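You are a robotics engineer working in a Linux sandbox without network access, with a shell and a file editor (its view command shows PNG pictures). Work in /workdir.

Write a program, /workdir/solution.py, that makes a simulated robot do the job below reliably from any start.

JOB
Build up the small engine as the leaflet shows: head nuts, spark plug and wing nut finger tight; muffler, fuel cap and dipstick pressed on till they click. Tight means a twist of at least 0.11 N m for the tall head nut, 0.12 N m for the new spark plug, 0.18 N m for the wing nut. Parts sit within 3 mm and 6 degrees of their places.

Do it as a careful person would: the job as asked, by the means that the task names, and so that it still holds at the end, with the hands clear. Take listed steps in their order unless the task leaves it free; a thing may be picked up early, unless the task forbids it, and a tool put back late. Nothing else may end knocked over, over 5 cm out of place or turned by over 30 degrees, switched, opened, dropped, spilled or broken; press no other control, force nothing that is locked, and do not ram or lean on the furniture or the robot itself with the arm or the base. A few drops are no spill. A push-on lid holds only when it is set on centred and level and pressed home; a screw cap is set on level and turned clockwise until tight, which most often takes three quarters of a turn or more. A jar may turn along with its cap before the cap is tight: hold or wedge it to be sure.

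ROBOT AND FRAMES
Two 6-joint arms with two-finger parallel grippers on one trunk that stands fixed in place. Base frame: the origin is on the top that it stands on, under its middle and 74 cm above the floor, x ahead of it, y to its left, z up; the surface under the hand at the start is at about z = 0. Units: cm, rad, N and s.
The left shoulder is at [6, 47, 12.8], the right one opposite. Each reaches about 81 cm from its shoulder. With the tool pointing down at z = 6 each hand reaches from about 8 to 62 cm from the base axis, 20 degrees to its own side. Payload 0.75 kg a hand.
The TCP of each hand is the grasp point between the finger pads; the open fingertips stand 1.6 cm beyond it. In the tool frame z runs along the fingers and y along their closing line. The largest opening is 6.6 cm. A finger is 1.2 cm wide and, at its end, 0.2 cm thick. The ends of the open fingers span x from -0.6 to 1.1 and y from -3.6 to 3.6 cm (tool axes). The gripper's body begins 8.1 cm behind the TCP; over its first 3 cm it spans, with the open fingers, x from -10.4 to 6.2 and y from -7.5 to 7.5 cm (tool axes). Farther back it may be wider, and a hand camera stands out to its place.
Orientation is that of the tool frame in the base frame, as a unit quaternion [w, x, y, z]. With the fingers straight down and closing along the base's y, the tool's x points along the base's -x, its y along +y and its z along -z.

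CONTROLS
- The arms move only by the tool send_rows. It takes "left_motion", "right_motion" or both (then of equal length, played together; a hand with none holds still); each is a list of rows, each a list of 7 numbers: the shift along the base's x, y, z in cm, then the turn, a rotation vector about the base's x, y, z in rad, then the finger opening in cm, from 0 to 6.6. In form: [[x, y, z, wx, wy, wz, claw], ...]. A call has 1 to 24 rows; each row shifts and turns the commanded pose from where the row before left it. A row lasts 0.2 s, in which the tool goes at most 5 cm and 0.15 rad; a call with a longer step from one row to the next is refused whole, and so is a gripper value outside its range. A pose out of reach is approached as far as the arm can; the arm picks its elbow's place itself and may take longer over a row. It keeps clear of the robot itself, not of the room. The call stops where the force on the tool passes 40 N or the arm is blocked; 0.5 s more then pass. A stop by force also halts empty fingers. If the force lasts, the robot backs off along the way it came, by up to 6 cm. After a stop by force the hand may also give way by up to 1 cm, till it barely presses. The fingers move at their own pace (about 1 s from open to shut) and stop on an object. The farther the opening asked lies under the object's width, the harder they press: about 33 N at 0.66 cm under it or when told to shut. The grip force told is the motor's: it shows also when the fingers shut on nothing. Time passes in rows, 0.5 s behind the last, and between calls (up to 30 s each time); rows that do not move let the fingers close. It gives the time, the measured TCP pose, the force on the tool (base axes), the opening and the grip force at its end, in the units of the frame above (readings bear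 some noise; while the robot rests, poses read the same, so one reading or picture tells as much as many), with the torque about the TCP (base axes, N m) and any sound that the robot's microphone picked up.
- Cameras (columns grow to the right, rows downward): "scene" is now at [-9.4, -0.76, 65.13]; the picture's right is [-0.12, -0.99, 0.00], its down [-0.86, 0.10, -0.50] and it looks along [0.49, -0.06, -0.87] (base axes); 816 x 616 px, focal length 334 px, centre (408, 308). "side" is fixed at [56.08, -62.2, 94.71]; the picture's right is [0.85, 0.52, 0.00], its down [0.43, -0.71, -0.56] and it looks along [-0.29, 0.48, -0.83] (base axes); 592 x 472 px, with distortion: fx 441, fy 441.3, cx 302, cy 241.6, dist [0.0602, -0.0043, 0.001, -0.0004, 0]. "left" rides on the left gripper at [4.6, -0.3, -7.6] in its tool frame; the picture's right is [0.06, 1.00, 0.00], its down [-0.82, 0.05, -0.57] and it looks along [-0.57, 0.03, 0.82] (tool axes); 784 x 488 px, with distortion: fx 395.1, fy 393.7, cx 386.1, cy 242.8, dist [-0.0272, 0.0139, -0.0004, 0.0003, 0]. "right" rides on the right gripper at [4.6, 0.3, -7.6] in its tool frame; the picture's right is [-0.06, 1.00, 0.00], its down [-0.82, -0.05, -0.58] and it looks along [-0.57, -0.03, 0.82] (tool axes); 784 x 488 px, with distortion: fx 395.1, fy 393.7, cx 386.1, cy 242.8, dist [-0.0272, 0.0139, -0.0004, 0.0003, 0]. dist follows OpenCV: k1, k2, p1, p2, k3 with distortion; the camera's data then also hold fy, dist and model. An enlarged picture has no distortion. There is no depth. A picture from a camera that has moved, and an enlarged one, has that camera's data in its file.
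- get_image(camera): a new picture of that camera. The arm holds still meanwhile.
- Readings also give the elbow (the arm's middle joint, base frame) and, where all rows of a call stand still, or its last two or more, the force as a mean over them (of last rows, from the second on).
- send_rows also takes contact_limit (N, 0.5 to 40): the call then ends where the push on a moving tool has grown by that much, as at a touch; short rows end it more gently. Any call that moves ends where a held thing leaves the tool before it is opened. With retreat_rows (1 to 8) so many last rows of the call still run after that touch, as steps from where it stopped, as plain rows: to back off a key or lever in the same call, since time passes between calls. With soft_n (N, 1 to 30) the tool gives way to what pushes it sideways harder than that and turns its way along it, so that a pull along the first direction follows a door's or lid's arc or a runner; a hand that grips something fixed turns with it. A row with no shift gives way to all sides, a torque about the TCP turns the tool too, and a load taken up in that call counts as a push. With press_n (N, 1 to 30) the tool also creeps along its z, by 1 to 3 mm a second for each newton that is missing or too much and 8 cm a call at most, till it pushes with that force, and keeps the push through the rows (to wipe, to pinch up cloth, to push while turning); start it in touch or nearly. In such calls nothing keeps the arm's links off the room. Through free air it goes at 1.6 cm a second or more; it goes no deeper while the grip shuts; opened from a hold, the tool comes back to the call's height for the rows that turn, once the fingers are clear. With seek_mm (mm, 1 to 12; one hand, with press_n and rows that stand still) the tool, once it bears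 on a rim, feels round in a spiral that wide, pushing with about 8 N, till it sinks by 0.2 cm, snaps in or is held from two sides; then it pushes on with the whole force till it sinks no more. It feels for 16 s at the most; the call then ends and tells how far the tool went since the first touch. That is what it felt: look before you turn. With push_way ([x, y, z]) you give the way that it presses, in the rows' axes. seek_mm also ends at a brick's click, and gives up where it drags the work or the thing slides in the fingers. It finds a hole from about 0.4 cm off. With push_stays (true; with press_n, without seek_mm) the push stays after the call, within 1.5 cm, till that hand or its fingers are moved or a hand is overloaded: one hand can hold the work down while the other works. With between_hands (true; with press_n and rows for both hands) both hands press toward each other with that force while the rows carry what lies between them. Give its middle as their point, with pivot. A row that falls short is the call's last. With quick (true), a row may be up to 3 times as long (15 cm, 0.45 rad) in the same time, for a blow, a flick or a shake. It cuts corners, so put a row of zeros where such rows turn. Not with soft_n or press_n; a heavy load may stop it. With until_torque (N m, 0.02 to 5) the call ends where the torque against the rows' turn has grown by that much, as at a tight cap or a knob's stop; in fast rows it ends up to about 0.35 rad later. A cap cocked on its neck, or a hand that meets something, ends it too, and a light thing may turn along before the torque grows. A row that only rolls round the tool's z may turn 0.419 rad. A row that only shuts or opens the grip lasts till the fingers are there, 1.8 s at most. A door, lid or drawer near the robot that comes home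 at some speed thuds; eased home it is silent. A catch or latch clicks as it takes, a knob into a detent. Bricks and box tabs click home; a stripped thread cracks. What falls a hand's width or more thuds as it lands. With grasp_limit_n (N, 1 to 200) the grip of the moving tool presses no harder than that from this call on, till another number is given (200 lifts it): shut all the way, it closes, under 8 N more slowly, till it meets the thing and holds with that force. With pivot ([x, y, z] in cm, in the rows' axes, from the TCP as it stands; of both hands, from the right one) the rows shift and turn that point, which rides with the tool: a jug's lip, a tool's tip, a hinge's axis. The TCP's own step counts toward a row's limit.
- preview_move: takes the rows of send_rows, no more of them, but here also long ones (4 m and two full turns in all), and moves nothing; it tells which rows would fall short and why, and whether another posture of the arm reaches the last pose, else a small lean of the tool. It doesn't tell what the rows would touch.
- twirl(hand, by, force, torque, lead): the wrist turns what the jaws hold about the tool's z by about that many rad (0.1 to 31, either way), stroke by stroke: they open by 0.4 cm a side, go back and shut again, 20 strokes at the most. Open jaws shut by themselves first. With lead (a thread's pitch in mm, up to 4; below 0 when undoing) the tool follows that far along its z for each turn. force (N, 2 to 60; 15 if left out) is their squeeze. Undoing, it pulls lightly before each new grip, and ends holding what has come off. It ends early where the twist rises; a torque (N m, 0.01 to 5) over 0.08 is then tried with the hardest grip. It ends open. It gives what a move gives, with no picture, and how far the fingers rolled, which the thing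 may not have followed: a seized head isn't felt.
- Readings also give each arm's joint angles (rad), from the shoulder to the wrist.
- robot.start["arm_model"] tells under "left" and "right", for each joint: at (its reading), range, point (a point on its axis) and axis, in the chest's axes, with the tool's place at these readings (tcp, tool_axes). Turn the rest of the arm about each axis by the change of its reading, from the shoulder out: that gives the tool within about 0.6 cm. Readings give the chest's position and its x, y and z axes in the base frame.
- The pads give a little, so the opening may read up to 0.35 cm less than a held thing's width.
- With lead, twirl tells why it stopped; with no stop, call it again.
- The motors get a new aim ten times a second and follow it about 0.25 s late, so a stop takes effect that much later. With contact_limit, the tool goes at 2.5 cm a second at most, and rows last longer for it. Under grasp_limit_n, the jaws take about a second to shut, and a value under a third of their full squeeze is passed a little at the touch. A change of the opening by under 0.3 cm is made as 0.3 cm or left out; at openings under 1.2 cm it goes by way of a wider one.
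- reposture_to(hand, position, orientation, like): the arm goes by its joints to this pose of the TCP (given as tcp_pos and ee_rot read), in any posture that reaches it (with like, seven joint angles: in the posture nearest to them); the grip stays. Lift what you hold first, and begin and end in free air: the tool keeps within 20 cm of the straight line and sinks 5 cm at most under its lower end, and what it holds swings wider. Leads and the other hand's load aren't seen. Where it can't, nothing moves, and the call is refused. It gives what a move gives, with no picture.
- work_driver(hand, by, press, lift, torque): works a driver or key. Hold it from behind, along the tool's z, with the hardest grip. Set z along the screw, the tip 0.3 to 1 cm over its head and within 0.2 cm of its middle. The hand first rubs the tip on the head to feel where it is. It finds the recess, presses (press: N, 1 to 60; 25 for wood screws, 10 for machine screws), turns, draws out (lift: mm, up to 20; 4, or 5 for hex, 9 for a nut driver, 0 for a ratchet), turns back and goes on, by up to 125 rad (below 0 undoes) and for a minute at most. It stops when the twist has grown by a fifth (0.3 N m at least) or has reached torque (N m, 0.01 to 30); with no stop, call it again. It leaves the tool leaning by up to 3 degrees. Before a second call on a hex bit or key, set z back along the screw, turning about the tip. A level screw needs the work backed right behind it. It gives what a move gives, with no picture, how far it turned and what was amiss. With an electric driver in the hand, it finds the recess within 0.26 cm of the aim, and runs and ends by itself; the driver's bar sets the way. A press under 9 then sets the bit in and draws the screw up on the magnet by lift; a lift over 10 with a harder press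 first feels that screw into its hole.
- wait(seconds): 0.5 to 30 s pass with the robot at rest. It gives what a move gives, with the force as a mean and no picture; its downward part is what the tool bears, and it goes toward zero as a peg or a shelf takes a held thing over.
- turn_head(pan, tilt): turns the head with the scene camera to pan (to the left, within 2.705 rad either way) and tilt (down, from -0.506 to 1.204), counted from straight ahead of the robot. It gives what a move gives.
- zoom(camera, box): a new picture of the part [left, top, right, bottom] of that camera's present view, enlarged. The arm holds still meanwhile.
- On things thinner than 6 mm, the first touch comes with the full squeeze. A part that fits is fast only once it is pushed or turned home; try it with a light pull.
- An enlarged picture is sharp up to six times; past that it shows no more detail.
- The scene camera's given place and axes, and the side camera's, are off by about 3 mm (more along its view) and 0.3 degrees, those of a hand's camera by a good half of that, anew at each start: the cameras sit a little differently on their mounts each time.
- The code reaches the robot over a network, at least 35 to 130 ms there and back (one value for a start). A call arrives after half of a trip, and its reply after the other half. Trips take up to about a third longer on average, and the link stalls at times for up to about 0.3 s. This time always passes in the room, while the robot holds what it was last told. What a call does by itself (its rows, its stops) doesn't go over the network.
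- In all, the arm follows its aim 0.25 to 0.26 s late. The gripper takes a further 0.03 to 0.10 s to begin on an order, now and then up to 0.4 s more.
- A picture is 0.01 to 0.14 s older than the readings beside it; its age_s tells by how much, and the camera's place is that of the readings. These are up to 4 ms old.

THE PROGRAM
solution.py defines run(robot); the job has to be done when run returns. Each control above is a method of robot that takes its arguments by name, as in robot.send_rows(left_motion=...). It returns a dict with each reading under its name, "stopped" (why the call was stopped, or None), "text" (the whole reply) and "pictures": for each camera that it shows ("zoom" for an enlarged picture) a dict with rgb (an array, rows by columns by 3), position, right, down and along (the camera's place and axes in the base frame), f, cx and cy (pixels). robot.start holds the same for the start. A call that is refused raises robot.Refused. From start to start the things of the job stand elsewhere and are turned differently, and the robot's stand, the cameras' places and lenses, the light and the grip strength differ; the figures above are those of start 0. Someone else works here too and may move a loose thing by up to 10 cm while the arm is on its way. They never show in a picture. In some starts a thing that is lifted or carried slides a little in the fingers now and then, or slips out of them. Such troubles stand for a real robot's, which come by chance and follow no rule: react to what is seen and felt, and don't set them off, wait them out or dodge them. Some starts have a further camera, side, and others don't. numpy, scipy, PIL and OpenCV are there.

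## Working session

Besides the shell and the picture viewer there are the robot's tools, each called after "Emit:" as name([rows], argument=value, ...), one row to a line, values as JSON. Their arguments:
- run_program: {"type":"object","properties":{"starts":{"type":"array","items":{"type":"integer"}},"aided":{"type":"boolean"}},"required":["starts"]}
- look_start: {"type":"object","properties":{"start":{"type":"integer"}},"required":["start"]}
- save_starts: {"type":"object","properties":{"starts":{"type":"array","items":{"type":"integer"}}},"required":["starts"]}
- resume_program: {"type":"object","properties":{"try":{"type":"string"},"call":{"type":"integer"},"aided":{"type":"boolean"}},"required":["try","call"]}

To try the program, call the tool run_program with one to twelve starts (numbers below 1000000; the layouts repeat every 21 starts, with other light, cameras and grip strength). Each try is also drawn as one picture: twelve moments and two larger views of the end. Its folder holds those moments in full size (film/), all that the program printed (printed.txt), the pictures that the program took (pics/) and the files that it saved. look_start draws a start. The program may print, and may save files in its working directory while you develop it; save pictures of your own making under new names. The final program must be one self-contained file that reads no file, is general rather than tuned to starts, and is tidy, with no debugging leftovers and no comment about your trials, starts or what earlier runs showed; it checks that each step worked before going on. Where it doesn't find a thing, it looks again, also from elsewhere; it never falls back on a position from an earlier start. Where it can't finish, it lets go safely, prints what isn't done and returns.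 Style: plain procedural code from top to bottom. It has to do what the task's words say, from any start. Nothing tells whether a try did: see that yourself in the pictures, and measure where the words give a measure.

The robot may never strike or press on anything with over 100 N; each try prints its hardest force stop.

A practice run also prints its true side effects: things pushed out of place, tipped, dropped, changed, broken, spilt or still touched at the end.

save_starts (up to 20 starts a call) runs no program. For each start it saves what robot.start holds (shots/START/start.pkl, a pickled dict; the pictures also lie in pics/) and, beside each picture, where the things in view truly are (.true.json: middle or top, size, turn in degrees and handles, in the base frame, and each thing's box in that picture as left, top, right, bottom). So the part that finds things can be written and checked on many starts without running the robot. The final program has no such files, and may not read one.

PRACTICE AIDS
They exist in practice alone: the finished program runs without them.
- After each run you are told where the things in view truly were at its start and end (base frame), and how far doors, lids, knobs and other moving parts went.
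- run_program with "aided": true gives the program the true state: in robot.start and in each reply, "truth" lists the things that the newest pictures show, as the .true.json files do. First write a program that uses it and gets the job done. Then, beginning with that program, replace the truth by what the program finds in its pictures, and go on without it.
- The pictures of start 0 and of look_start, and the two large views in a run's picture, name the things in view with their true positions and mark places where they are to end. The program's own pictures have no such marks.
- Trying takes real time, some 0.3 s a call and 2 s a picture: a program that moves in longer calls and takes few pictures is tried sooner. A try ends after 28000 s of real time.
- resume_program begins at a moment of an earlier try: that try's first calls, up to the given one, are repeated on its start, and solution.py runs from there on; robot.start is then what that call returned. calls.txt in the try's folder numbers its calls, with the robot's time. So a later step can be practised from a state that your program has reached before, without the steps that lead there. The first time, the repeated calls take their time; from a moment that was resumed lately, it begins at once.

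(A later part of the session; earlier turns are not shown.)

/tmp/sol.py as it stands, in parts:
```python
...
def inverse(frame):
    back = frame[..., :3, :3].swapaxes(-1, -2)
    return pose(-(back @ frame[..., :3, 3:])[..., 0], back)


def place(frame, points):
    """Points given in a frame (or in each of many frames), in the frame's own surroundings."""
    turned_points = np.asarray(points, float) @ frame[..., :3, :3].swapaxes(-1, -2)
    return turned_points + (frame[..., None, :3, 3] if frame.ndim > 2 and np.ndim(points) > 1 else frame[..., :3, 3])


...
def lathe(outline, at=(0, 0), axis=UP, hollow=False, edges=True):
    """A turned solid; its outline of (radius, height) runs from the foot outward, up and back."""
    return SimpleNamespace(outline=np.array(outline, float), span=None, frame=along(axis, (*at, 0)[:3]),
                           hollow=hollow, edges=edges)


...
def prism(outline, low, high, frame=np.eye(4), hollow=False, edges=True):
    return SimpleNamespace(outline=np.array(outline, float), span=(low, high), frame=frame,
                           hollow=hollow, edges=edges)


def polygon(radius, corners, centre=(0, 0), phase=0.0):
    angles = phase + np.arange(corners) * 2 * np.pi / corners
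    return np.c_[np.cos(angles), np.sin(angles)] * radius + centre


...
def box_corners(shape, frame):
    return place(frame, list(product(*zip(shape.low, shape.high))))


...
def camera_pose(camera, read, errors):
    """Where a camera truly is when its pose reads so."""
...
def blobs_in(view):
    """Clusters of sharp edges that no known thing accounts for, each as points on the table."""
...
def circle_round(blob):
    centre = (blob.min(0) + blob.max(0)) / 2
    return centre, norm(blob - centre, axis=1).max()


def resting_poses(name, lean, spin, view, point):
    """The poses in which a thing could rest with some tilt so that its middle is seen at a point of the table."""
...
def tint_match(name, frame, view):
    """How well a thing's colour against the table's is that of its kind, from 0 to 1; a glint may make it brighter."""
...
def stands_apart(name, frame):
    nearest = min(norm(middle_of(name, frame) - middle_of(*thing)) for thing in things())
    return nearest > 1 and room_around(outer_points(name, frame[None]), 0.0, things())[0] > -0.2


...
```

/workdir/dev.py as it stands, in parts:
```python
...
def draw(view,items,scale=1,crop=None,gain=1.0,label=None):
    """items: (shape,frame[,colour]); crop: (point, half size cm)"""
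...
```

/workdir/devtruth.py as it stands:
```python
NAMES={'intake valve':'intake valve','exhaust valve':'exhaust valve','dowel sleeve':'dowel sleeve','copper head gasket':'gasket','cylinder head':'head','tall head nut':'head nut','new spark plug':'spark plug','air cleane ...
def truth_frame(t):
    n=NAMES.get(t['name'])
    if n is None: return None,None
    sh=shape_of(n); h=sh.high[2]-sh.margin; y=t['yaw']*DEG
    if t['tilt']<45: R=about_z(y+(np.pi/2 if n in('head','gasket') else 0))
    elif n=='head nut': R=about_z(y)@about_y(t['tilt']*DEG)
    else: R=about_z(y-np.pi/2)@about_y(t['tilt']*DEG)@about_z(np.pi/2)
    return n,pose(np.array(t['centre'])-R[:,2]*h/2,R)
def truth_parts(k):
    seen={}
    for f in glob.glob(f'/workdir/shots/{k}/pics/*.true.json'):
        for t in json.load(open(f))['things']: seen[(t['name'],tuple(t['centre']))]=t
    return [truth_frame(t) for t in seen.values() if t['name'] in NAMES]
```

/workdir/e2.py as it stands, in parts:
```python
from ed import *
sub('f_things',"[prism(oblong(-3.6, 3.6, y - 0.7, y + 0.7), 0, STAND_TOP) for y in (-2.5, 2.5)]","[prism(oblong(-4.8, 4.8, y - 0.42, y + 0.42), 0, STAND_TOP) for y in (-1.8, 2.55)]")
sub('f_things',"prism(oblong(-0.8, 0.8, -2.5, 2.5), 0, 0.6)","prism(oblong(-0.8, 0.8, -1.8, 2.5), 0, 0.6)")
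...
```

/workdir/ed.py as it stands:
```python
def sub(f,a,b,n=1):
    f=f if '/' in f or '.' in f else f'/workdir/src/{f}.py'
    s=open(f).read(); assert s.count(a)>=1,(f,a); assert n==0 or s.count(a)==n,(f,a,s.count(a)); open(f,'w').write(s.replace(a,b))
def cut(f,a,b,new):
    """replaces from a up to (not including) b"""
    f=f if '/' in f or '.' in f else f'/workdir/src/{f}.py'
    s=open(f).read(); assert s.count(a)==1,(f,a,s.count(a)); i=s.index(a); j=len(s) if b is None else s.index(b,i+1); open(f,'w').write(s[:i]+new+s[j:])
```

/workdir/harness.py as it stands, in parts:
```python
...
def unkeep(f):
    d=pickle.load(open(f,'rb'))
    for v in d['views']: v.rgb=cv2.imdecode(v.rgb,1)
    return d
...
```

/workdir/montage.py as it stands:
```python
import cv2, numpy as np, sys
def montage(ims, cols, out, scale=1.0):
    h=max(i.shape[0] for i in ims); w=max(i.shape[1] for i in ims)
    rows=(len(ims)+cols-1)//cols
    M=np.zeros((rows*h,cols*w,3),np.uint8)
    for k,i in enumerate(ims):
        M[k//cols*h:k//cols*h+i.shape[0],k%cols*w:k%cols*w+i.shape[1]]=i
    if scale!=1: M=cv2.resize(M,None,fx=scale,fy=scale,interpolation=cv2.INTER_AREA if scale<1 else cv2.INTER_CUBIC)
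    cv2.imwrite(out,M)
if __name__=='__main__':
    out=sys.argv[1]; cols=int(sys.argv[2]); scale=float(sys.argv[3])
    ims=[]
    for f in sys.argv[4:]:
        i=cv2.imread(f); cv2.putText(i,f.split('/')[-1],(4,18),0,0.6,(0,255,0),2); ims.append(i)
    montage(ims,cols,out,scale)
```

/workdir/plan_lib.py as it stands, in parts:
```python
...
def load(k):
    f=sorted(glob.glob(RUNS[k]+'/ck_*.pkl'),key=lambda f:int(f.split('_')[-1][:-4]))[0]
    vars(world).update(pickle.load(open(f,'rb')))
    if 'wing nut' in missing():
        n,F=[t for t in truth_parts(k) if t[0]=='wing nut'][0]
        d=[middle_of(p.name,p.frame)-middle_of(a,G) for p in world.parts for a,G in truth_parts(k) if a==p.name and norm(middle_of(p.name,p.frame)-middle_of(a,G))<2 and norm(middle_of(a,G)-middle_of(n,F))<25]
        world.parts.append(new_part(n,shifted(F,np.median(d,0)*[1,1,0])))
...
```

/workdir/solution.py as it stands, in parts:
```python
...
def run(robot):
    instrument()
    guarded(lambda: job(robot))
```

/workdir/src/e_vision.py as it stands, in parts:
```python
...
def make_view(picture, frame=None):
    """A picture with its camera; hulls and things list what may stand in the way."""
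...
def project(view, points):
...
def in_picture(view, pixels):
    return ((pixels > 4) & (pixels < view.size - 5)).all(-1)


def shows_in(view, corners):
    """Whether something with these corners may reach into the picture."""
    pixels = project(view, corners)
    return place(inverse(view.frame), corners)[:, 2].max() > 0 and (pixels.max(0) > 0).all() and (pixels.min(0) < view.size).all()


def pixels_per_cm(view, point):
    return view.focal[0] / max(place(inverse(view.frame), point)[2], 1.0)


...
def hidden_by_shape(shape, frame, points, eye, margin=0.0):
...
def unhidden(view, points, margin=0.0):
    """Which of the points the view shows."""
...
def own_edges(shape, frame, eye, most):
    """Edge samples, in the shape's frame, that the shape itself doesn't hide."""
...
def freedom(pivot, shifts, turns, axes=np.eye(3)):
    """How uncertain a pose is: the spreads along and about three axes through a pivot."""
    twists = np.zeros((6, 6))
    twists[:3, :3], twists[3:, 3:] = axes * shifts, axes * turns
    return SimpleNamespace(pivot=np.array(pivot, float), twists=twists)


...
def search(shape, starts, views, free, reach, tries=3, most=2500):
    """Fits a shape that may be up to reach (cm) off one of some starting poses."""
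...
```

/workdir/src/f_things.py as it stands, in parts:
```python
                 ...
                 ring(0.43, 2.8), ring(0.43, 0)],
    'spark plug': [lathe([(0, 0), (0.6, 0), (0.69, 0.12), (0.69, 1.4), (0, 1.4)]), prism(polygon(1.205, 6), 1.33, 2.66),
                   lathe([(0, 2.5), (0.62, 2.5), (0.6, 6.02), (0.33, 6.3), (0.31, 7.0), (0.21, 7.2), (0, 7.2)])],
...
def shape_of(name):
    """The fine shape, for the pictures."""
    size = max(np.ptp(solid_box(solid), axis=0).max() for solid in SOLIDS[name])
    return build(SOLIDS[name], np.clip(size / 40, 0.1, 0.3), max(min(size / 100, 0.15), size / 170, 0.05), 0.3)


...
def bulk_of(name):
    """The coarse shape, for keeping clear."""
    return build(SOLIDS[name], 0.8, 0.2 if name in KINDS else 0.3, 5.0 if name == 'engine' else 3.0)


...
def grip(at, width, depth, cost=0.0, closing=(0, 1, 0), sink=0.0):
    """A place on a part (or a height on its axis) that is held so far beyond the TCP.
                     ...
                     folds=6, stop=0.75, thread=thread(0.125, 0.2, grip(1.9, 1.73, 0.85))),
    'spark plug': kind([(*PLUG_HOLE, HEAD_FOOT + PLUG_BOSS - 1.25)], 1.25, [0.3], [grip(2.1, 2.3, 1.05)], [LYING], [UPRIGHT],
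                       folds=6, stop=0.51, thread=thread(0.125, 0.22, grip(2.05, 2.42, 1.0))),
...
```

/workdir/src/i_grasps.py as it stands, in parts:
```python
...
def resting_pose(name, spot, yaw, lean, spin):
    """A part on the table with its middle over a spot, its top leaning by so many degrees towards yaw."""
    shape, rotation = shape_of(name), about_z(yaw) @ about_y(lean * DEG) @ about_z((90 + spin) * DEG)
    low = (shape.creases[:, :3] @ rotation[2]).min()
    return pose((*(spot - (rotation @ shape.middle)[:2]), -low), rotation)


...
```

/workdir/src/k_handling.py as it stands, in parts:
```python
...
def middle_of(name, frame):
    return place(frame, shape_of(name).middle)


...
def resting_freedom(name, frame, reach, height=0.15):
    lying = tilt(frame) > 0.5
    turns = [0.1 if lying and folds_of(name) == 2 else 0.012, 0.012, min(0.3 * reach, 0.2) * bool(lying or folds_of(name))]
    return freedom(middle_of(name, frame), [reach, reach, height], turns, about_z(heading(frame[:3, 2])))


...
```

```bash
cd /workdir; grep -v "heard=thud" /tmp/d4 | cut -c1-110; echo; grep -v "heard=thud" /tmp/d6 | cut -c1-110; echo; grep "DROP\|TROUBLE\|FAILED\|   ! " runs/040_start7/log.txt | grep -v "on purpose" | head -22 | cut -c1-260; sed -n '/^\[202|/p' runs/040_start1/log.txt | cut -c1-250
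```

```text
103 DROP intake valve row 6 of 30  [20.  3. 28.] [([21, -4, 1], 77)]
216 DROP exhaust valve row 7 of 40  [ 30. -14.  12.] [([28, -12, 1], 84)]
321 DROP dowel sleeve row 7 of 15  [42. 15. 24.] [([52, 10, 1], 0), ([56, 2, 1], 90)]
449 DROP dowel sleeve row 5 of 27  [14.  5. 18.] [([29, 12, 16], 0), ([13, 5, 1], 90)]
      477 TROUBLE the dowel sleeve cannot be taken 
562 DROP gasket row 7 of 19  [40. 32. 30.] [([37, 32, 1], 0)]
664 DROP head row 7 of 21  [44. 23. 22.] [([46, 33, 2], 0)]
763 DROP head nut row 7 of 28  [14. -8. 21.] [([47, 7, 1], 97), ([19, -10, 1], 97), ([14, -5, 1], 97), ([47, -
824 DROP head nut row 2 of 33  [46.  6.  7.] [([48, 8, 1], 97), ([19, -10, 1], 97), ([47, -2, 1], 97)]
923 DROP head nut row 4 of 30  [17. -4.  7.] [([48, 8, 1], 97), ([17, -7, 1], 97)]
1015 DROP head nut row 5 of 37  [17. -7. 19.] [([16, -5, 1], 97)]
1089 DROP spark plug row 3 of 31  [ 45. -18.  12.] [([50, -14, 1], 97)]
      1224 TROUBLE the spark plug is not on its place 
      1350 TROUBLE the spark plug is not on its place 
      1472 TROUBLE the spark plug is not on its place 
      1580 TROUBLE the spark plug is not on its place 
      1580 FAILED spark plug
1599 DROP pan row 4 of 19  [ 41. -24.  13.] [([39, -33, 1], 0)]
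1665 DROP element row 5 of 16  [ 27. -12.  22.] [([26, -15, 2], 19)]
      1773 TROUBLE the element is not on its place 
      1885 TROUBLE the element is not on its place 
      1998 TROUBLE the element is not on its place 
      2109 TROUBLE the element is not on its place 
      2109 FAILED element
2129 DROP strainer row 6 of 14  [29. 23. 24.] [([21, 32, 2], 180)]
      2233 TROUBLE the strainer cannot be taken 
      2344 TROUBLE the strainer cannot be taken 
      2463 TROUBLE the strainer is not on its place 
      2565 TROUBLE the strainer cannot be taken 
      2565 FAILED strainer
2585 DROP fuel cap row 5 of 14  [34. 27. 19.] []
      2706    ! send_rows left hand out of reach, approached as far as the arm can=row 4 (row 4: joint 5 at it
2773 DROP dipstick row 3 of 61  [ 46. -26.  16.] []
      2891 TROUBLE the dipstick is not on its place 
      3001 TROUBLE the dipstick is not on its place 
      3115 TROUBLE the dipstick is not on its place 
      3231 TROUBLE the dipstick is not on its place 
      3231 FAILED dipstick
3254 DROP muffler row 6 of 28  [52. 16. 10.] []

85 DROP intake valve row 4 of 30  [ 33. -20.   9.] [([34, -27, 1], 83)]
211 DROP exhaust valve row 5 of 34  [ 26. -26.  10.] [([29, -31, 1], 84)]
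298 DROP dowel sleeve row 5 of 13  [17. 18. 21.] [([12, 4, 1], 0), ([-5, 24, 1], 180)]
486 DROP gasket row 4 of 18  [38. 16. 20.] [([44, 22, 1], 13)]
671 DROP head row 7 of 17  [35. 18. 26.] [([38, 24, 2], 1)]
768 DROP head nut row 4 of 43  [44.  9. 25.] [([46, 6, 1], 97), ([11, 14, 1], 97), ([30, -18, 1], 97), ([41, -
831 DROP head nut row 5 of 32  [ 35. -23.  12.] [([46, 6, 1], 97), ([37, -28, 1], 94), ([41, -0, 1], 97)]
932 DROP head nut row 4 of 26  [42.  8.  8.] [([37, 12, 1], 95), ([37, -28, 1], 94)]
1064 DROP head nut row 4 of 34  [36. 23.  8.] [([37, 29, 1], 97)]
1131 DROP spark plug row 7 of 21  [ 36. -12.  20.] [([34, -14, 1], 97)]
      1248 TROUBLE the spark plug is not on its place 
      1372 TROUBLE the spark plug is not on its place 
      1504 TROUBLE the spark plug is not on its place 
      1626 TROUBLE the spark plug is not on its place 
      1626 FAILED spark plug
1646 DROP pan row 3 of 18  [44. -4. 20.] [([49, -1, 1], 0)]
1717 DROP element row 5 of 14  [ 14. -20.  26.] [([14, -19, 2], 0)]
1781 DROP lid row 4 of 20  [ 29. -27.  12.] [([30, -31, 1], 0)]
1844 DROP wing nut row 6 of 25  [ 27. -20.  13.] [([37, -30, 1], 90)]
      1851 TROUBLE the wing nut cannot be taken 
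1968 DROP strainer row 6 of 14  [23. 18. 24.] [([8, 19, 2], 180)]
      1974 TROUBLE the strainer cannot be taken 
      1980 TROUBLE the strainer cannot be taken 
      2098 TROUBLE the strainer is not on its place 
      2106 TROUBLE the strainer cannot be taken 
      2106 FAILED strainer
2127 DROP fuel cap row 3 of 15  [38. 14. 16.] []
2189 DROP dipstick row 6 of 22  [ 32. -10.  29.] []
2299 DROP muffler row 6 of 25  [32. 30. 17.] [([17, 33, 2], 90)]

[111|200s]    ! send_rows heard=thud
[113|208s] DROP intake valve row 7 of 29 hand at [16. 10. 11.] [([23.0, 1.0, 1.0], 83)]
[188|326s] TROUBLE the intake valve is not where it was ['bring:250', 'take:158', 'doubt:24']
[201|351s] TROUBLE the intake valve is not where it was ['bring:250', 'take:158', 'doubt:24']
[208|372s] TROUBLE the intake valve is not where it was ['bring:250', 'take:158', 'doubt:24']
[272|453s]    ! send_rows heard=thud
[275|464s] DROP exhaust valve row 5 of 25 hand at [ 22. -27.  14.] [([21.0, -30.0, 1.0], 84)]
[388|592s] DROP dowel sleeve row 6 of 17 hand at [30. 19. 20.] [([23.0, 20.0, 1.0], 90)]
[394|599s] TROUBLE the dowel sleeve is not where it was ['bring:250', 'take:158', 'doubt:24']
[505|762s]    ! send_rows heard=thud
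[507|770s] DROP dowel sleeve row 7 of 17 hand at [22.  1. 32.] [([21.0, 5.0, 1.0], 180), ([29.0, 6.0, 16.0], 0)]
[585|880s]    ! send_rows heard=thud
[587|886s] DROP gasket row 5 of 18 hand at [39. 12. 20.] [([48.0, 18.0, 0.0], 0)]
[703|1009s] TROUBLE the gasket is not in the hand ['bring:250', 'take:184', '<lambda>:48', 'sight_held:90']
[735|1065s] TROUBLE the gasket cannot be taken ['bring:254', 'doubt:24']
[793|1148s] TROUBLE the gasket cannot be taken ['bring:254', 'doubt:24']
[826|1224s] TROUBLE the gasket cannot be taken ['bring:254', 'doubt:24']
[826|1224s] FAILED gasket
[852|1279s]    ! send_rows heard=thud
[854|1286s] DROP head row 6 of 27 hand at [30. 24. 22.] [([30.0, 27.0, 2.0], 0)]
[897|1342s]    ! reposture_to stopped=stopped (left hand): the force on the tool passed its limit at 47 N (the readings are from after the stop); th
[898|1346s] TROUBLE the arm was held up ['bring:250', 'take:172', '<lambda>:48', 'settle:196']
[202|293s]    ! send_rows stopped=stopped in row 5 (right hand): the force on the tool passed its limit at 40 N (the readings are from after the
```

```bash
cd /workdir; cat > t_at.py <<'F'
"""t_at.py RUN:from:to:x,y[,z][:half] ... - crops of the saved survey views that show a spot best"""
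from dev import *
ims=[]
for a in sys.argv[1:]:
    run,n0,n1,p,*h=a.split(':'); p=np.array((list(map(float,p.split(',')))+[.7])[:3]); opts=[]
    for f in sorted(glob.glob(f'runs/{run}/views/*survey*')):
        if int(n0)<=int(f.split('/')[-1][:4])<=int(n1):
            v=unkeep(f)['views'][0]
            if in_picture(v,project(v,p)) and place(inverse(v.frame),p)[2]>0 and unhidden(v,p[None])[0]: opts.append((norm(v.frame[:3,3]-p),f,v))
    for d,f,v in sorted(opts,key=lambda o:o[0])[:2]: ims.append(draw(v,[],crop=(p,float(h[0]) if h else 7,300),label=run[4:]+' '+f.split('/')[-1][:4]+f' d{d:.0f}'))
    print(a,len(opts))
montage(ims,4,'v/a.png')
F
rm -f v/a.png; python3 t_at.py 040_start4:1089:1580:50.3,-13.8 040_start6:1131:1626:34.3,-13.5 040_start3:1520:1776:45,-22.8,4.9 040_start4:1665:2109:26.1,-15.4,2; ls runs/040_start1/pics | tail -3; ls runs/040_start1/film | head -20 | tr '\n' ' '
```

```text
040_start4:1089:1580:50.3,-13.8 11
040_start6:1131:1626:34.3,-13.5 12
040_start3:1520:1776:45,-22.8,4.9 3
040_start4:1665:2109:26.1,-15.4,2 7
993_zoom.png
994_zoom.json
994_zoom.png
00_0s.png 01_120s.png 02_431s.png 03_706s.png 04_1046s.png 05_1427s.png 06_1637s.png 07_1906s.png 08_2050s.png 09_2334s.png 10_2786s.png 11_2896s.png 
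```

View /workdir/v/a.png

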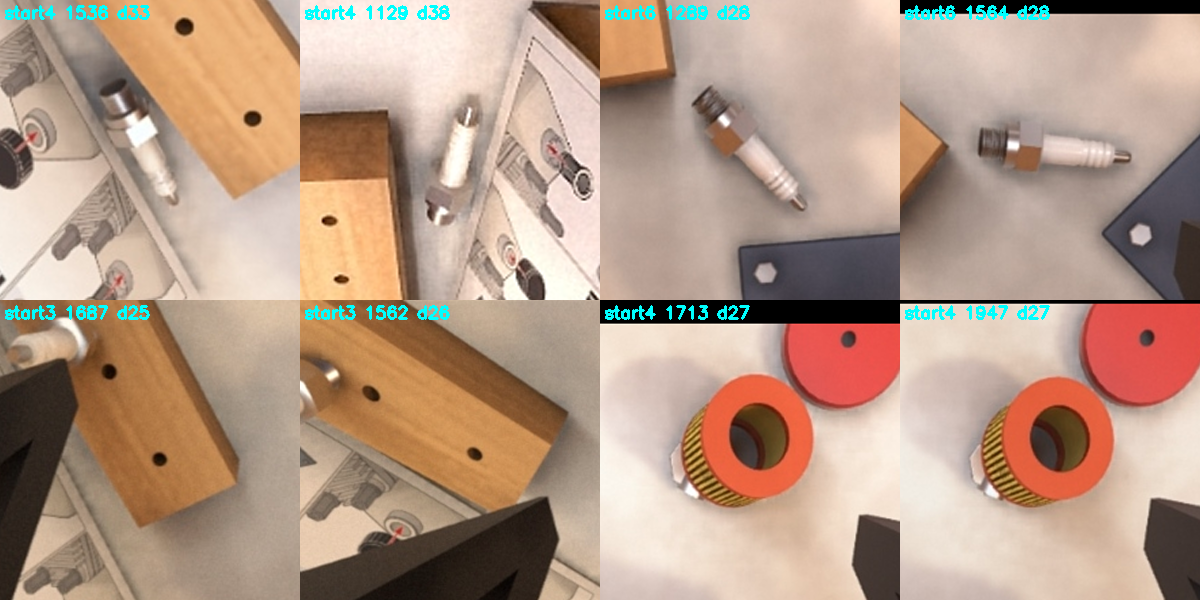

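```bash
cd /workdir; cat > t_id.py <<'F'
"""t_id.py RUN from to name x,y : runs identify on the saved survey views near a spot"""
from dev import *
import dev
def load_at(run,n):
    f=max((f for f in glob.glob(f'runs/{run}/ck_*.pkl') if int(f.split('_')[-1][:-4])<=n),key=lambda f:int(f.split('_')[-1][:-4]))
    vars(world).update(pickle.load(open(f,'rb')))
def views_at(run,n0,n1,p,most=3):
    opts=[]
    for f in sorted(glob.glob(f'runs/{run}/views/*survey*')):
        if n0<=int(f.split('/')[-1][:4])<=n1:
            v=unkeep(f)['views'][0]
            if in_picture(v,project(v,p)) and place(inverse(v.frame),p)[2]>0 and unhidden(v,p[None])[0]: opts.append((norm(v.frame[:3,3]-p),f,v))
    return sorted(opts,key=lambda o:o[0])[:most]
if __name__=='__main__':
    run,n0,n1,name,p=sys.argv[1:6]; p=np.array((list(map(float,p.split(',')))+[.7])[:3]); load_at(run,int(n1)); world.ruled_out=[]
    world.parts=[q for q in world.parts if q.name!=name or q.seated]; ims=[]
    for d,f,v in views_at(run,int(n0),int(n1),p):
        for blob in blobs_in(v):
            point,radius=circle_round(blob); eye=v.frame[:3,3]
            if norm(blob-p,axis=1).min()<3:
                shape=shape_of(name); print(f[-16:],'blob',point[:2].round(1),len(blob),'r',round(radius,1),'size',round(shape.size,1))
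                for lean,spin in KINDS[name].poses:
                    starts, reach = resting_poses(name, lean, spin, v, point), max(abs(radius - shape.size), 1.0) + max(0.25 * shape.size, 0.3)
                    r = search(shape, starts, [v], resting_freedom(name, starts[-1], reach, 0.04), reach, 3, 500)
                    print('    ',lean,f'score {r.score:.2f} n {r.count}/{len(own_edges(shape,r.frame,eye,500))} apart',stands_apart(name,r.frame),f'cov {hidden_by_shape(bulk_of(name), r.frame, blob, eye, 0.3).mean():.2f} tint {tint_match(name,r.frame,v):.2f}',middle_of(name,r.frame).round(1))
                    ims.append(draw(v,[(shape,r.frame)],crop=(p,6,240)))
    if ims: montage(ims,5,'v/a.png')
F
python3 t_id.py 040_start6 1131 1626 "spark plug" 34.3,-13.5; python3 - <<'F'
from ed import *
sub('f_things',"[grip(2.1, 2.3, 1.05)], [LYING], [UPRIGHT],","[grip(2.1, 2.3, 1.05)], [(97, 0)], [UPRIGHT],")
F
rm -f v/a.png; python3 t_id.py 040_start4 1089 1580 "spark plug" 50.3,-13.8;  python3 t_id.py 040_start6 1131 1626 "spark plug" 34.3,-13.5; for s in 1 3 4 6; do python3 - <<F
import pickle
L=pickle.load(open('/workdir/runs/040_start$s/log.pkl','rb'))
F
done; cat devtruth.py | head -30
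```

```text
/1289_survey.pkl blob [ 34.8 -13.4] 298 r 4.5 size 3.9
     90 score 0.33 n 274/274 apart True cov 0.95 tint 0.99 [ 34.2 -13.3   1. ]
     0 score 0.20 n 122/122 apart True cov 0.38 tint 0.12 [ 35.2 -14.3   3.6]
/1564_survey.pkl blob [ 34.8 -13.4] 278 r 4.5 size 3.9
     90 score 0.31 n 283/283 apart True cov 0.98 tint 0.98 [ 34.2 -13.4   1. ]
     0 score 0.23 n 136/137 apart True cov 0.39 tint 0.11 [ 35.5 -14.3   3.6]
/1188_survey.pkl blob [ 34.6 -13.4] 410 r 4.3 size 3.9
     90 score 0.39 n 274/278 apart True cov 0.85 tint 0.95 [ 34.  -13.4   1. ]
     0 score 0.13 n 263/263 apart True cov 0.41 tint 0.99 [ 34.7 -15.4   3.6]
/1536_survey.pkl blob [ 50.7 -14.7] 432 r 7.9 size 3.9
     97 score 0.40 n 304/304 apart True cov 0.71 tint 0.98 [ 50.4 -14.1   0.9]
     0 score 0.20 n 209/274 apart False cov 0.00 tint 0.97 [ 53.7 -12.3   3.6]
/1129_survey.pkl blob [ 49.8 -21.6] 759 r 11.2 size 3.9
     97 score 0.29 n 134/285 apart False cov 0.12 tint 0.94 [ 49.6 -20.8   0.9]
     0 score 0.27 n 294/295 apart True cov 0.33 tint 0.96 [ 50.1 -18.    3.6]
/1390_survey.pkl blob [ 49.7 -20.6] 713 r 12.3 size 3.9
     97 score 0.28 n 159/285 apart False cov 0.22 tint 0.99 [ 49.5 -19.1   0.9]
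     0 score 0.24 n 233/300 apart False cov 0.00 tint 0.97 [ 53.3 -29.8   3.6]
/1289_survey.pkl blob [ 34.8 -13.4] 298 r 4.5 size 3.9
     97 score 0.38 n 300/299 apart True cov 0.94 tint 0.99 [ 34.1 -13.3   0.9]
     0 score 0.20 n 122/122 apart True cov 0.38 tint 0.12 [ 35.2 -14.3   3.6]
/1564_survey.pkl blob [ 34.8 -13.4] 278 r 4.5 size 3.9
     97 score 0.35 n 296/296 apart True cov 0.98 tint 0.98 [ 34.1 -13.3   0.9]
     0 score 0.23 n 136/137 apart True cov 0.39 tint 0.11 [ 35.5 -14.3   3.6]
/1188_survey.pkl blob [ 34.6 -13.4] 410 r 4.3 size 3.9
     97 score 0.42 n 252/252 apart True cov 0.86 tint 0.95 [ 34.1 -13.3   0.9]
     0 score 0.13 n 263/263 apart True cov 0.41 tint 0.99 [ 34.7 -15.4   3.6]
NAMES={'intake valve':'intake valve','exhaust valve':'exhaust valve','dowel sleeve':'dowel sleeve','copper head gasket':'gasket','cylinder head':'head','tall head nut':'head nut','new spark plug':'spark plug','air cleaner pan':'pan','pleated element':'element','air cleaner lid':'lid','wing nut':'wing nut','tank strainer':'strainer','muffler':'muffler','fuel cap':'fuel cap','dipstick':'dipstick'}
def truth_frame(t):
    n=NAMES.get(t['name'])
    if n is None: return None,None
    sh=shape_of(n); h=sh.high[2]-sh.margin; y=t['yaw']*DEG
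    if t['tilt']<45: R=about_z(y+(np.pi/2 if n in('head','gasket') else 0))
    elif n=='head nut': R=about_z(y)@about_y(t['tilt']*DEG)
    else: R=about_z(y-np.pi/2)@about_y(t['tilt']*DEG)@about_z(np.pi/2)
    return n,pose(np.array(t['centre'])-R[:,2]*h/2,R)
def truth_parts(k):
    seen={}
    for f in glob.glob(f'/workdir/shots/{k}/pics/*.true.json'):
        for t in json.load(open(f))['things']: seen[(t['name'],tuple(t['centre']))]=t
    return [truth_frame(t) for t in seen.values() if t['name'] in NAMES]
```

View /workdir/v/a.png

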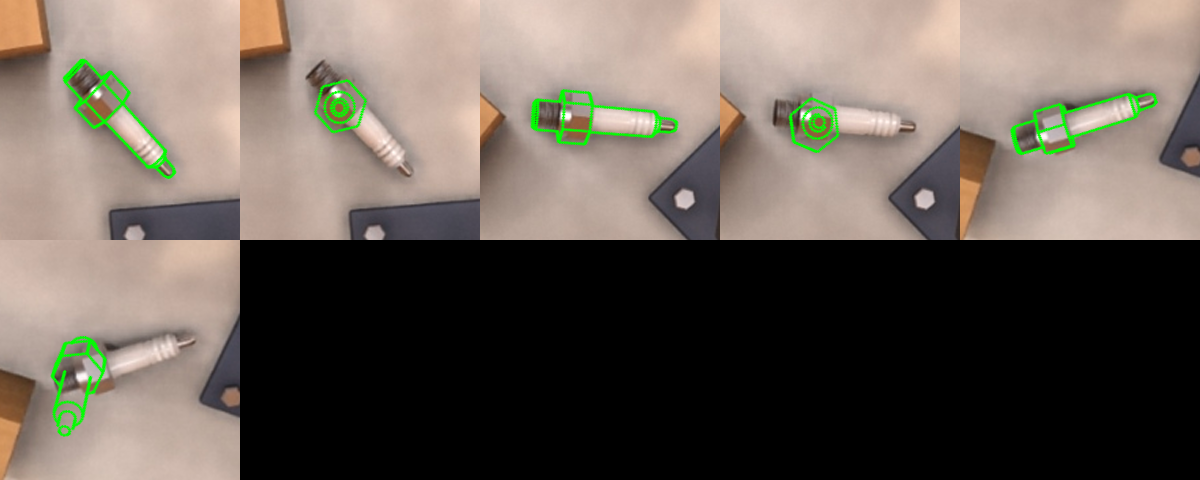

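```bash
cd /workdir; cat cam.py | head -30; cat > t_z.py <<'F'
"""zoom pictures of a run that show a spot"""
from t_id import *
def zooms(run,n0,n1,p,most=4):
    L=pickle.load(open(f'runs/{run}/log.pkl','rb')); out=[]
    for f in sorted(glob.glob(f'runs/{run}/pics/*_zoom.json'),key=lambda f:int(f.split('/')[-1].split('_')[0])):
        n=int(f.split('/')[-1].split('_')[0])
        if n0<=n<=n1:
            c=json.load(open(f)); c['rgb']=np.zeros((c.get('height',488),c.get('width',784),3),np.uint8); v=make_view(c); u=project(v,p)
            if (np.abs(u/v.size-.5)<.3).all() and place(inverse(v.frame),p)[2]>0: out.append((pixels_per_cm(v,p),n,f,c))
    res=[]
    for s,n,f,c in sorted(out,key=lambda o:-o[0])[:most]:
        c['rgb']=cv2.imread(f[:-4]+'png')[:,:,::-1].copy(); v=make_view(c); cam=[l[2]['camera'] for l in L if l[0]==n and 'camera' in l[2]]
        v.camera=cam[0] if cam else 'scene'; v.read=v.frame; v.frame=camera_pose(v.camera,v.read,world.errors); res.append((n,s,v))
    return res
F
python3 - <<'F'
from t_z import *
print(json.load(open(glob.glob('runs/040_start6/pics/12*_zoom.json')[0])).keys())
load_at('040_start6',1626); p=np.array([34.2,-13.4,.9]); ims=[]; sh=shape_of('spark plug')
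for n,s,v in zooms('040_start6',1131,1626,p,12)[::4]:
    for spin in (0,30):
        st=resting_poses('spark plug',97,spin,v,p); r=search(sh,st,[v],resting_freedom('spark plug',st[-1],2,.04),2,3,500); print(n,v.camera,round(s),spin,round(r.score,2),r.count)
        ims.append(draw(v,[(sh,r.frame)] if spin==0 else [],crop=(middle_of('spark plug',r.frame),4.2,420)))
montage(ims[::2]+ims[1::2],3,'v/a.png')
F
```

```text
import numpy as np, json, cv2
from lib import *
def loadcam(f):
    c=json.load(open(f+'.json')); c['rgb']=cv2.imread(f+'.png')[:,:,::-1].copy(); return c
def campose(c):
    R=np.array([c['right'],c['down'],c['along']]).T; u,_,v=np.linalg.svd(R); return T_(u@v,c['position'])
def Kd(c): return np.array([[c['f'],0,c['cx']],[0,c.get('fy',c['f']),c['cy']],[0,0,1.]]), np.array(c.get('dist',[0,0,0,0,0]),float)
def rays(c,uv,T=None):
    K,d=Kd(c); n=cv2.undistortPoints(np.array(uv,float).reshape(-1,1,2),K,d).reshape(-1,2)
    T=campose(c) if T is None else T
    v=np.c_[n,np.ones(len(n))]@T[:3,:3].T
    return T[:3,3],v/np.linalg.norm(v,axis=1)[:,None]
def proj(c,P,T=None):
    K,d=Kd(c); T=campose(c) if T is None else T
    X=(np.array(P,float).reshape(-1,3)-T[:3,3])@T[:3,:3]; x=X[:,0]/X[:,2]; y=X[:,1]/X[:,2]; r=x*x+y*y; k=1+d[0]*r+d[1]*r*r
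    return np.c_[K[0,0]*(x*k+2*d[2]*x*y+d[3]*(r+2*x*x))+K[0,2],K[1,1]*(y*k+d[2]*(r+2*y*y)+2*d[3]*x*y)+K[1,2]]
def tri(obs):
    A=np.zeros((3,3)); b=np.zeros(3); L=[]
    for o in obs:
        p,v=rays(o[0],[o[1]],o[2] if len(o)>2 else None); v=v[0]; M=np.eye(3)-np.outer(v,v); A+=M; b+=M@p; L.append((M,p))
    X=np.linalg.solve(A,b); return X,max(np.linalg.norm(M@(X-p)) for M,p in L)
import glob
def loadrun(d):
    L=pickle.load(open(d+'/log.pkl','rb')); F=[f[:-4] for f in sorted(glob.glob(d+'/pics/*.png')) if not f.split('/')[-1].startswith('000_')]
    P=[e for e in L if e['pics']]; assert len(P)==len(F),(len(P),len(F))
    for e,f in zip(P,F): e['f']=f; e['cam']=e['k']['camera']
    return L,P
dict_keys(['position', 'right', 'down', 'along', 'f', 'cx', 'cy', 'age_s'])
1512 scene 37 0 0.41 299
1512 scene 37 30 0.56 296
1390 scene 33 0 0.44 253
1390 scene 33 30 0.49 292
1340 scene 29 0 0.37 300
1340 scene 29 30 0.45 258
```

View /workdir/v/a.png

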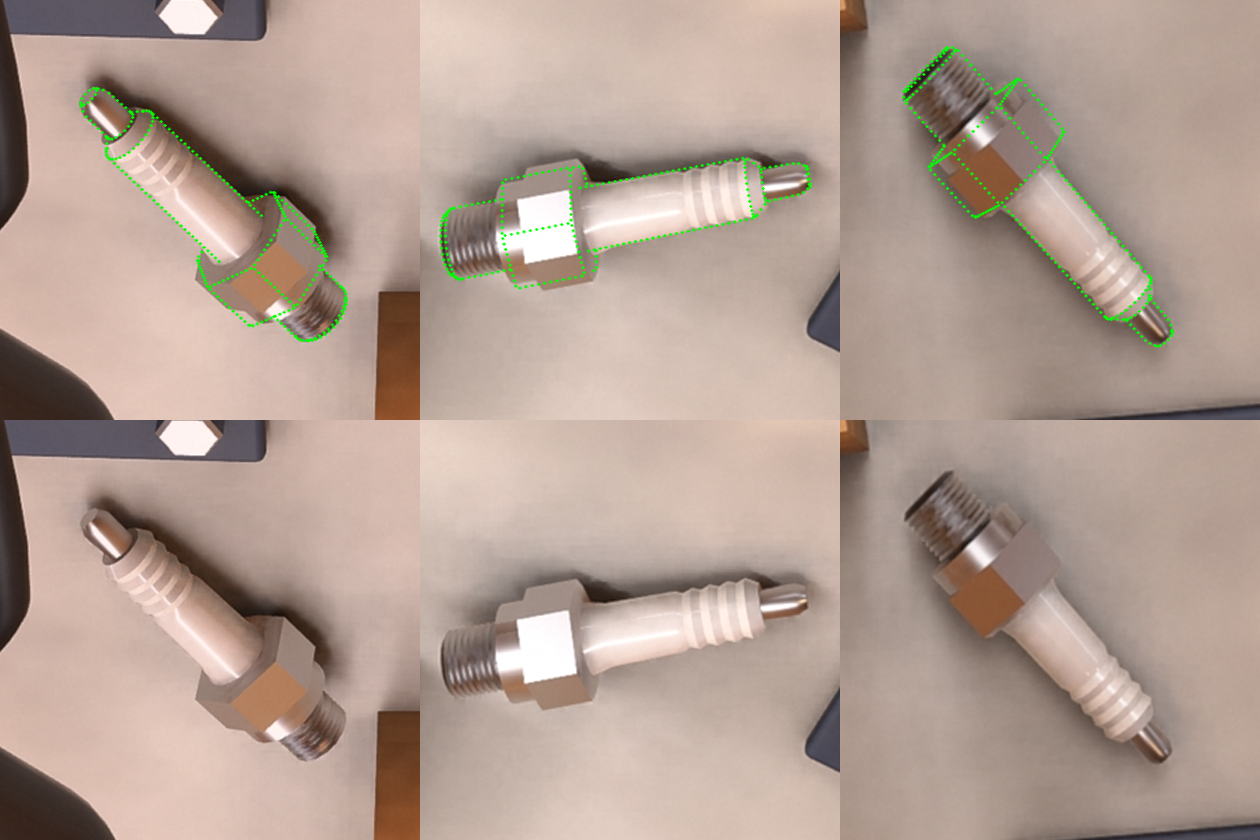

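```bash
cd /workdir; grep -n -A4 "^def polygon" src/*.py; cat > t_model.py <<'F'
from dev import *
name=sys.argv[1]; out={}
for f in sorted(glob.glob(f"runs/03[79]_*/views/*_{name.replace(' ','_')}.pkl"))[::int(sys.argv[2])]:
    d=unkeep(f)
    for v in d['views']: v.things=[(bulk_of(n),F) for n,F in d['things'] if n!=name and shows_in(v,box_corners(shape_of(n),F))]
    r=fit(shape_of(name),d['frame'],d['views'],freedom(middle_of(name,d['frame']),[.1]*3,[.02,.02,.05]),FINE)
    out.setdefault(d['tag'].split()[0],[]).append([r.score,r.count,*(r.frame-d['frame'])[:3,3]])
for k,v in out.items(): print(k,len(v),np.mean(v,0),'min',np.min(v,0)[0].round(2))
F
python3 t_model.py "spark plug" 2; python3 - <<'F'
from ed import *
sub('f_things',"[lathe([(0, 0), (0.6, 0), (0.69, 0.12), (0.69, 1.4), (0, 1.4)]), prism(polygon(1.205, 6), 1.33, 2.66),","[lathe([(0, 0), (0.6, 0), (0.69, 0.12), (0.69, 1.25), (0.97, 1.25), (0.97, 1.8), (0, 1.8)]), prism(polygon(1.205, 6), 1.7, 2.66),")
F
python3 t_model.py "spark plug" 2; python3 - <<'F'
from dev import *
for n in ('head nut','spark plug'):
  for s in (0,30): 
    F=resting_pose(n,np.zeros(2),0,97,s); z=place(F,shape_of(n).creases[:,:3]); print(n,s,F[:3,3], 'low at ends',z[z[:,0]<0,2].min().round(2),z[z[:,0]>.5,2].min().round(2))
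F
```

```text
src/c_solids.py:28:def polygon(radius, corners, centre=(0, 0), phase=0.0):
src/c_solids.py-29-    angles = phase + np.arange(corners) * 2 * np.pi / corners
src/c_solids.py-30-    return np.c_[np.cos(angles), np.sin(angles)] * radius + centre
src/c_solids.py-31-
src/c_solids.py-32-
see 20 [  0.63 316.5   -0.    -0.     0.01] min 0.53
held 19 [  0.55 295.63   0.     0.01  -0.01] min 0.37
set 20 [  0.52 573.7    0.     0.    -0.  ] min 0.4
see 20 [  0.63 321.75  -0.    -0.     0.  ] min 0.52
held 19 [  0.56 309.53   0.     0.    -0.01] min 0.37
set 20 [  0.56 607.25  -0.    -0.    -0.02] min 0.46
head nut 0 [-1.49  0.    1.09] low at ends 0.02 0.0
head nut 30 [-1.49  0.    1.19] low at ends 0.12 0.0
spark plug 0 [-3.57 -0.    1.36] low at ends 0.0 0.03
spark plug 30 [-3.57  0.    1.51] low at ends 0.0 0.18
```

```bash
cd /workdir && ls && wc -l src/*
```

```text
__pycache__
an1.py
an2.py
an3.py
an4.py
arm1.py
arm2.py
build.py
cam.py
dev.py
devtruth.py
drift.py
e1.py
e2.py
ed.py
eng.pkl
eng.py
eng2.py
exy.json
exy.py
harness.py
lg
lib.py
ls1.py
m1.py
m_head.py
m_leaf.py
m_plug.py
m_three.py
mk.sh
mk2.sh
mk3.sh
montage.py
odd
offline.py
parts1.py
parts2.py
parts3.py
pfit.py
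pics
plan_lib.py
rawlog.py
runs
selfB.pkl
sheet.py
shots
solution.py
src
src_025
src_031
src_032
src_034
src_036
src_037
src_039
start0
t_18.py
t_at.py
t_b.py
t_blob.py
t_blob2.py
t_blob3.py
t_c.py
t_cal.py
t_cal2.py
t_creep.py
t_creep2.py
t_d.py
t_edge.py
t_eng.py
t_eng2.py
t_first.py
t_flip.py
t_flipplan.py
t_g.py
t_hard.py
t_held.py
t_id.py
t_leaf.py
t_look.py
t_model.py
t_nut.py
t_odd.py
t_or.py
t_plan.py
t_prev.py
t_prev2.py
t_prof.py
t_push.py
t_roll.py
t_roll2.py
t_see.py
t_self.py
t_slip.py
t_st.py
t_st2.py
t_survey.py
t_tr.py
t_v.py
t_w2.py
t_w3.py
t_why.py
t_wing.py
t_z.py
v
   101 src/a_base.py
    61 src/b_arm.py
   150 src/c_solids.py
    60 src/d_robot_shape.py
   247 src/e_vision.py
   188 src/f_things.py
   145 src/g_world.py
   283 src/h_motion.py
   214 src/i_grasps.py
    53 src/j_start.py
   360 src/k_handling.py
   195 src/l_survey.py
   117 src/m_job.py
  2174 total
```

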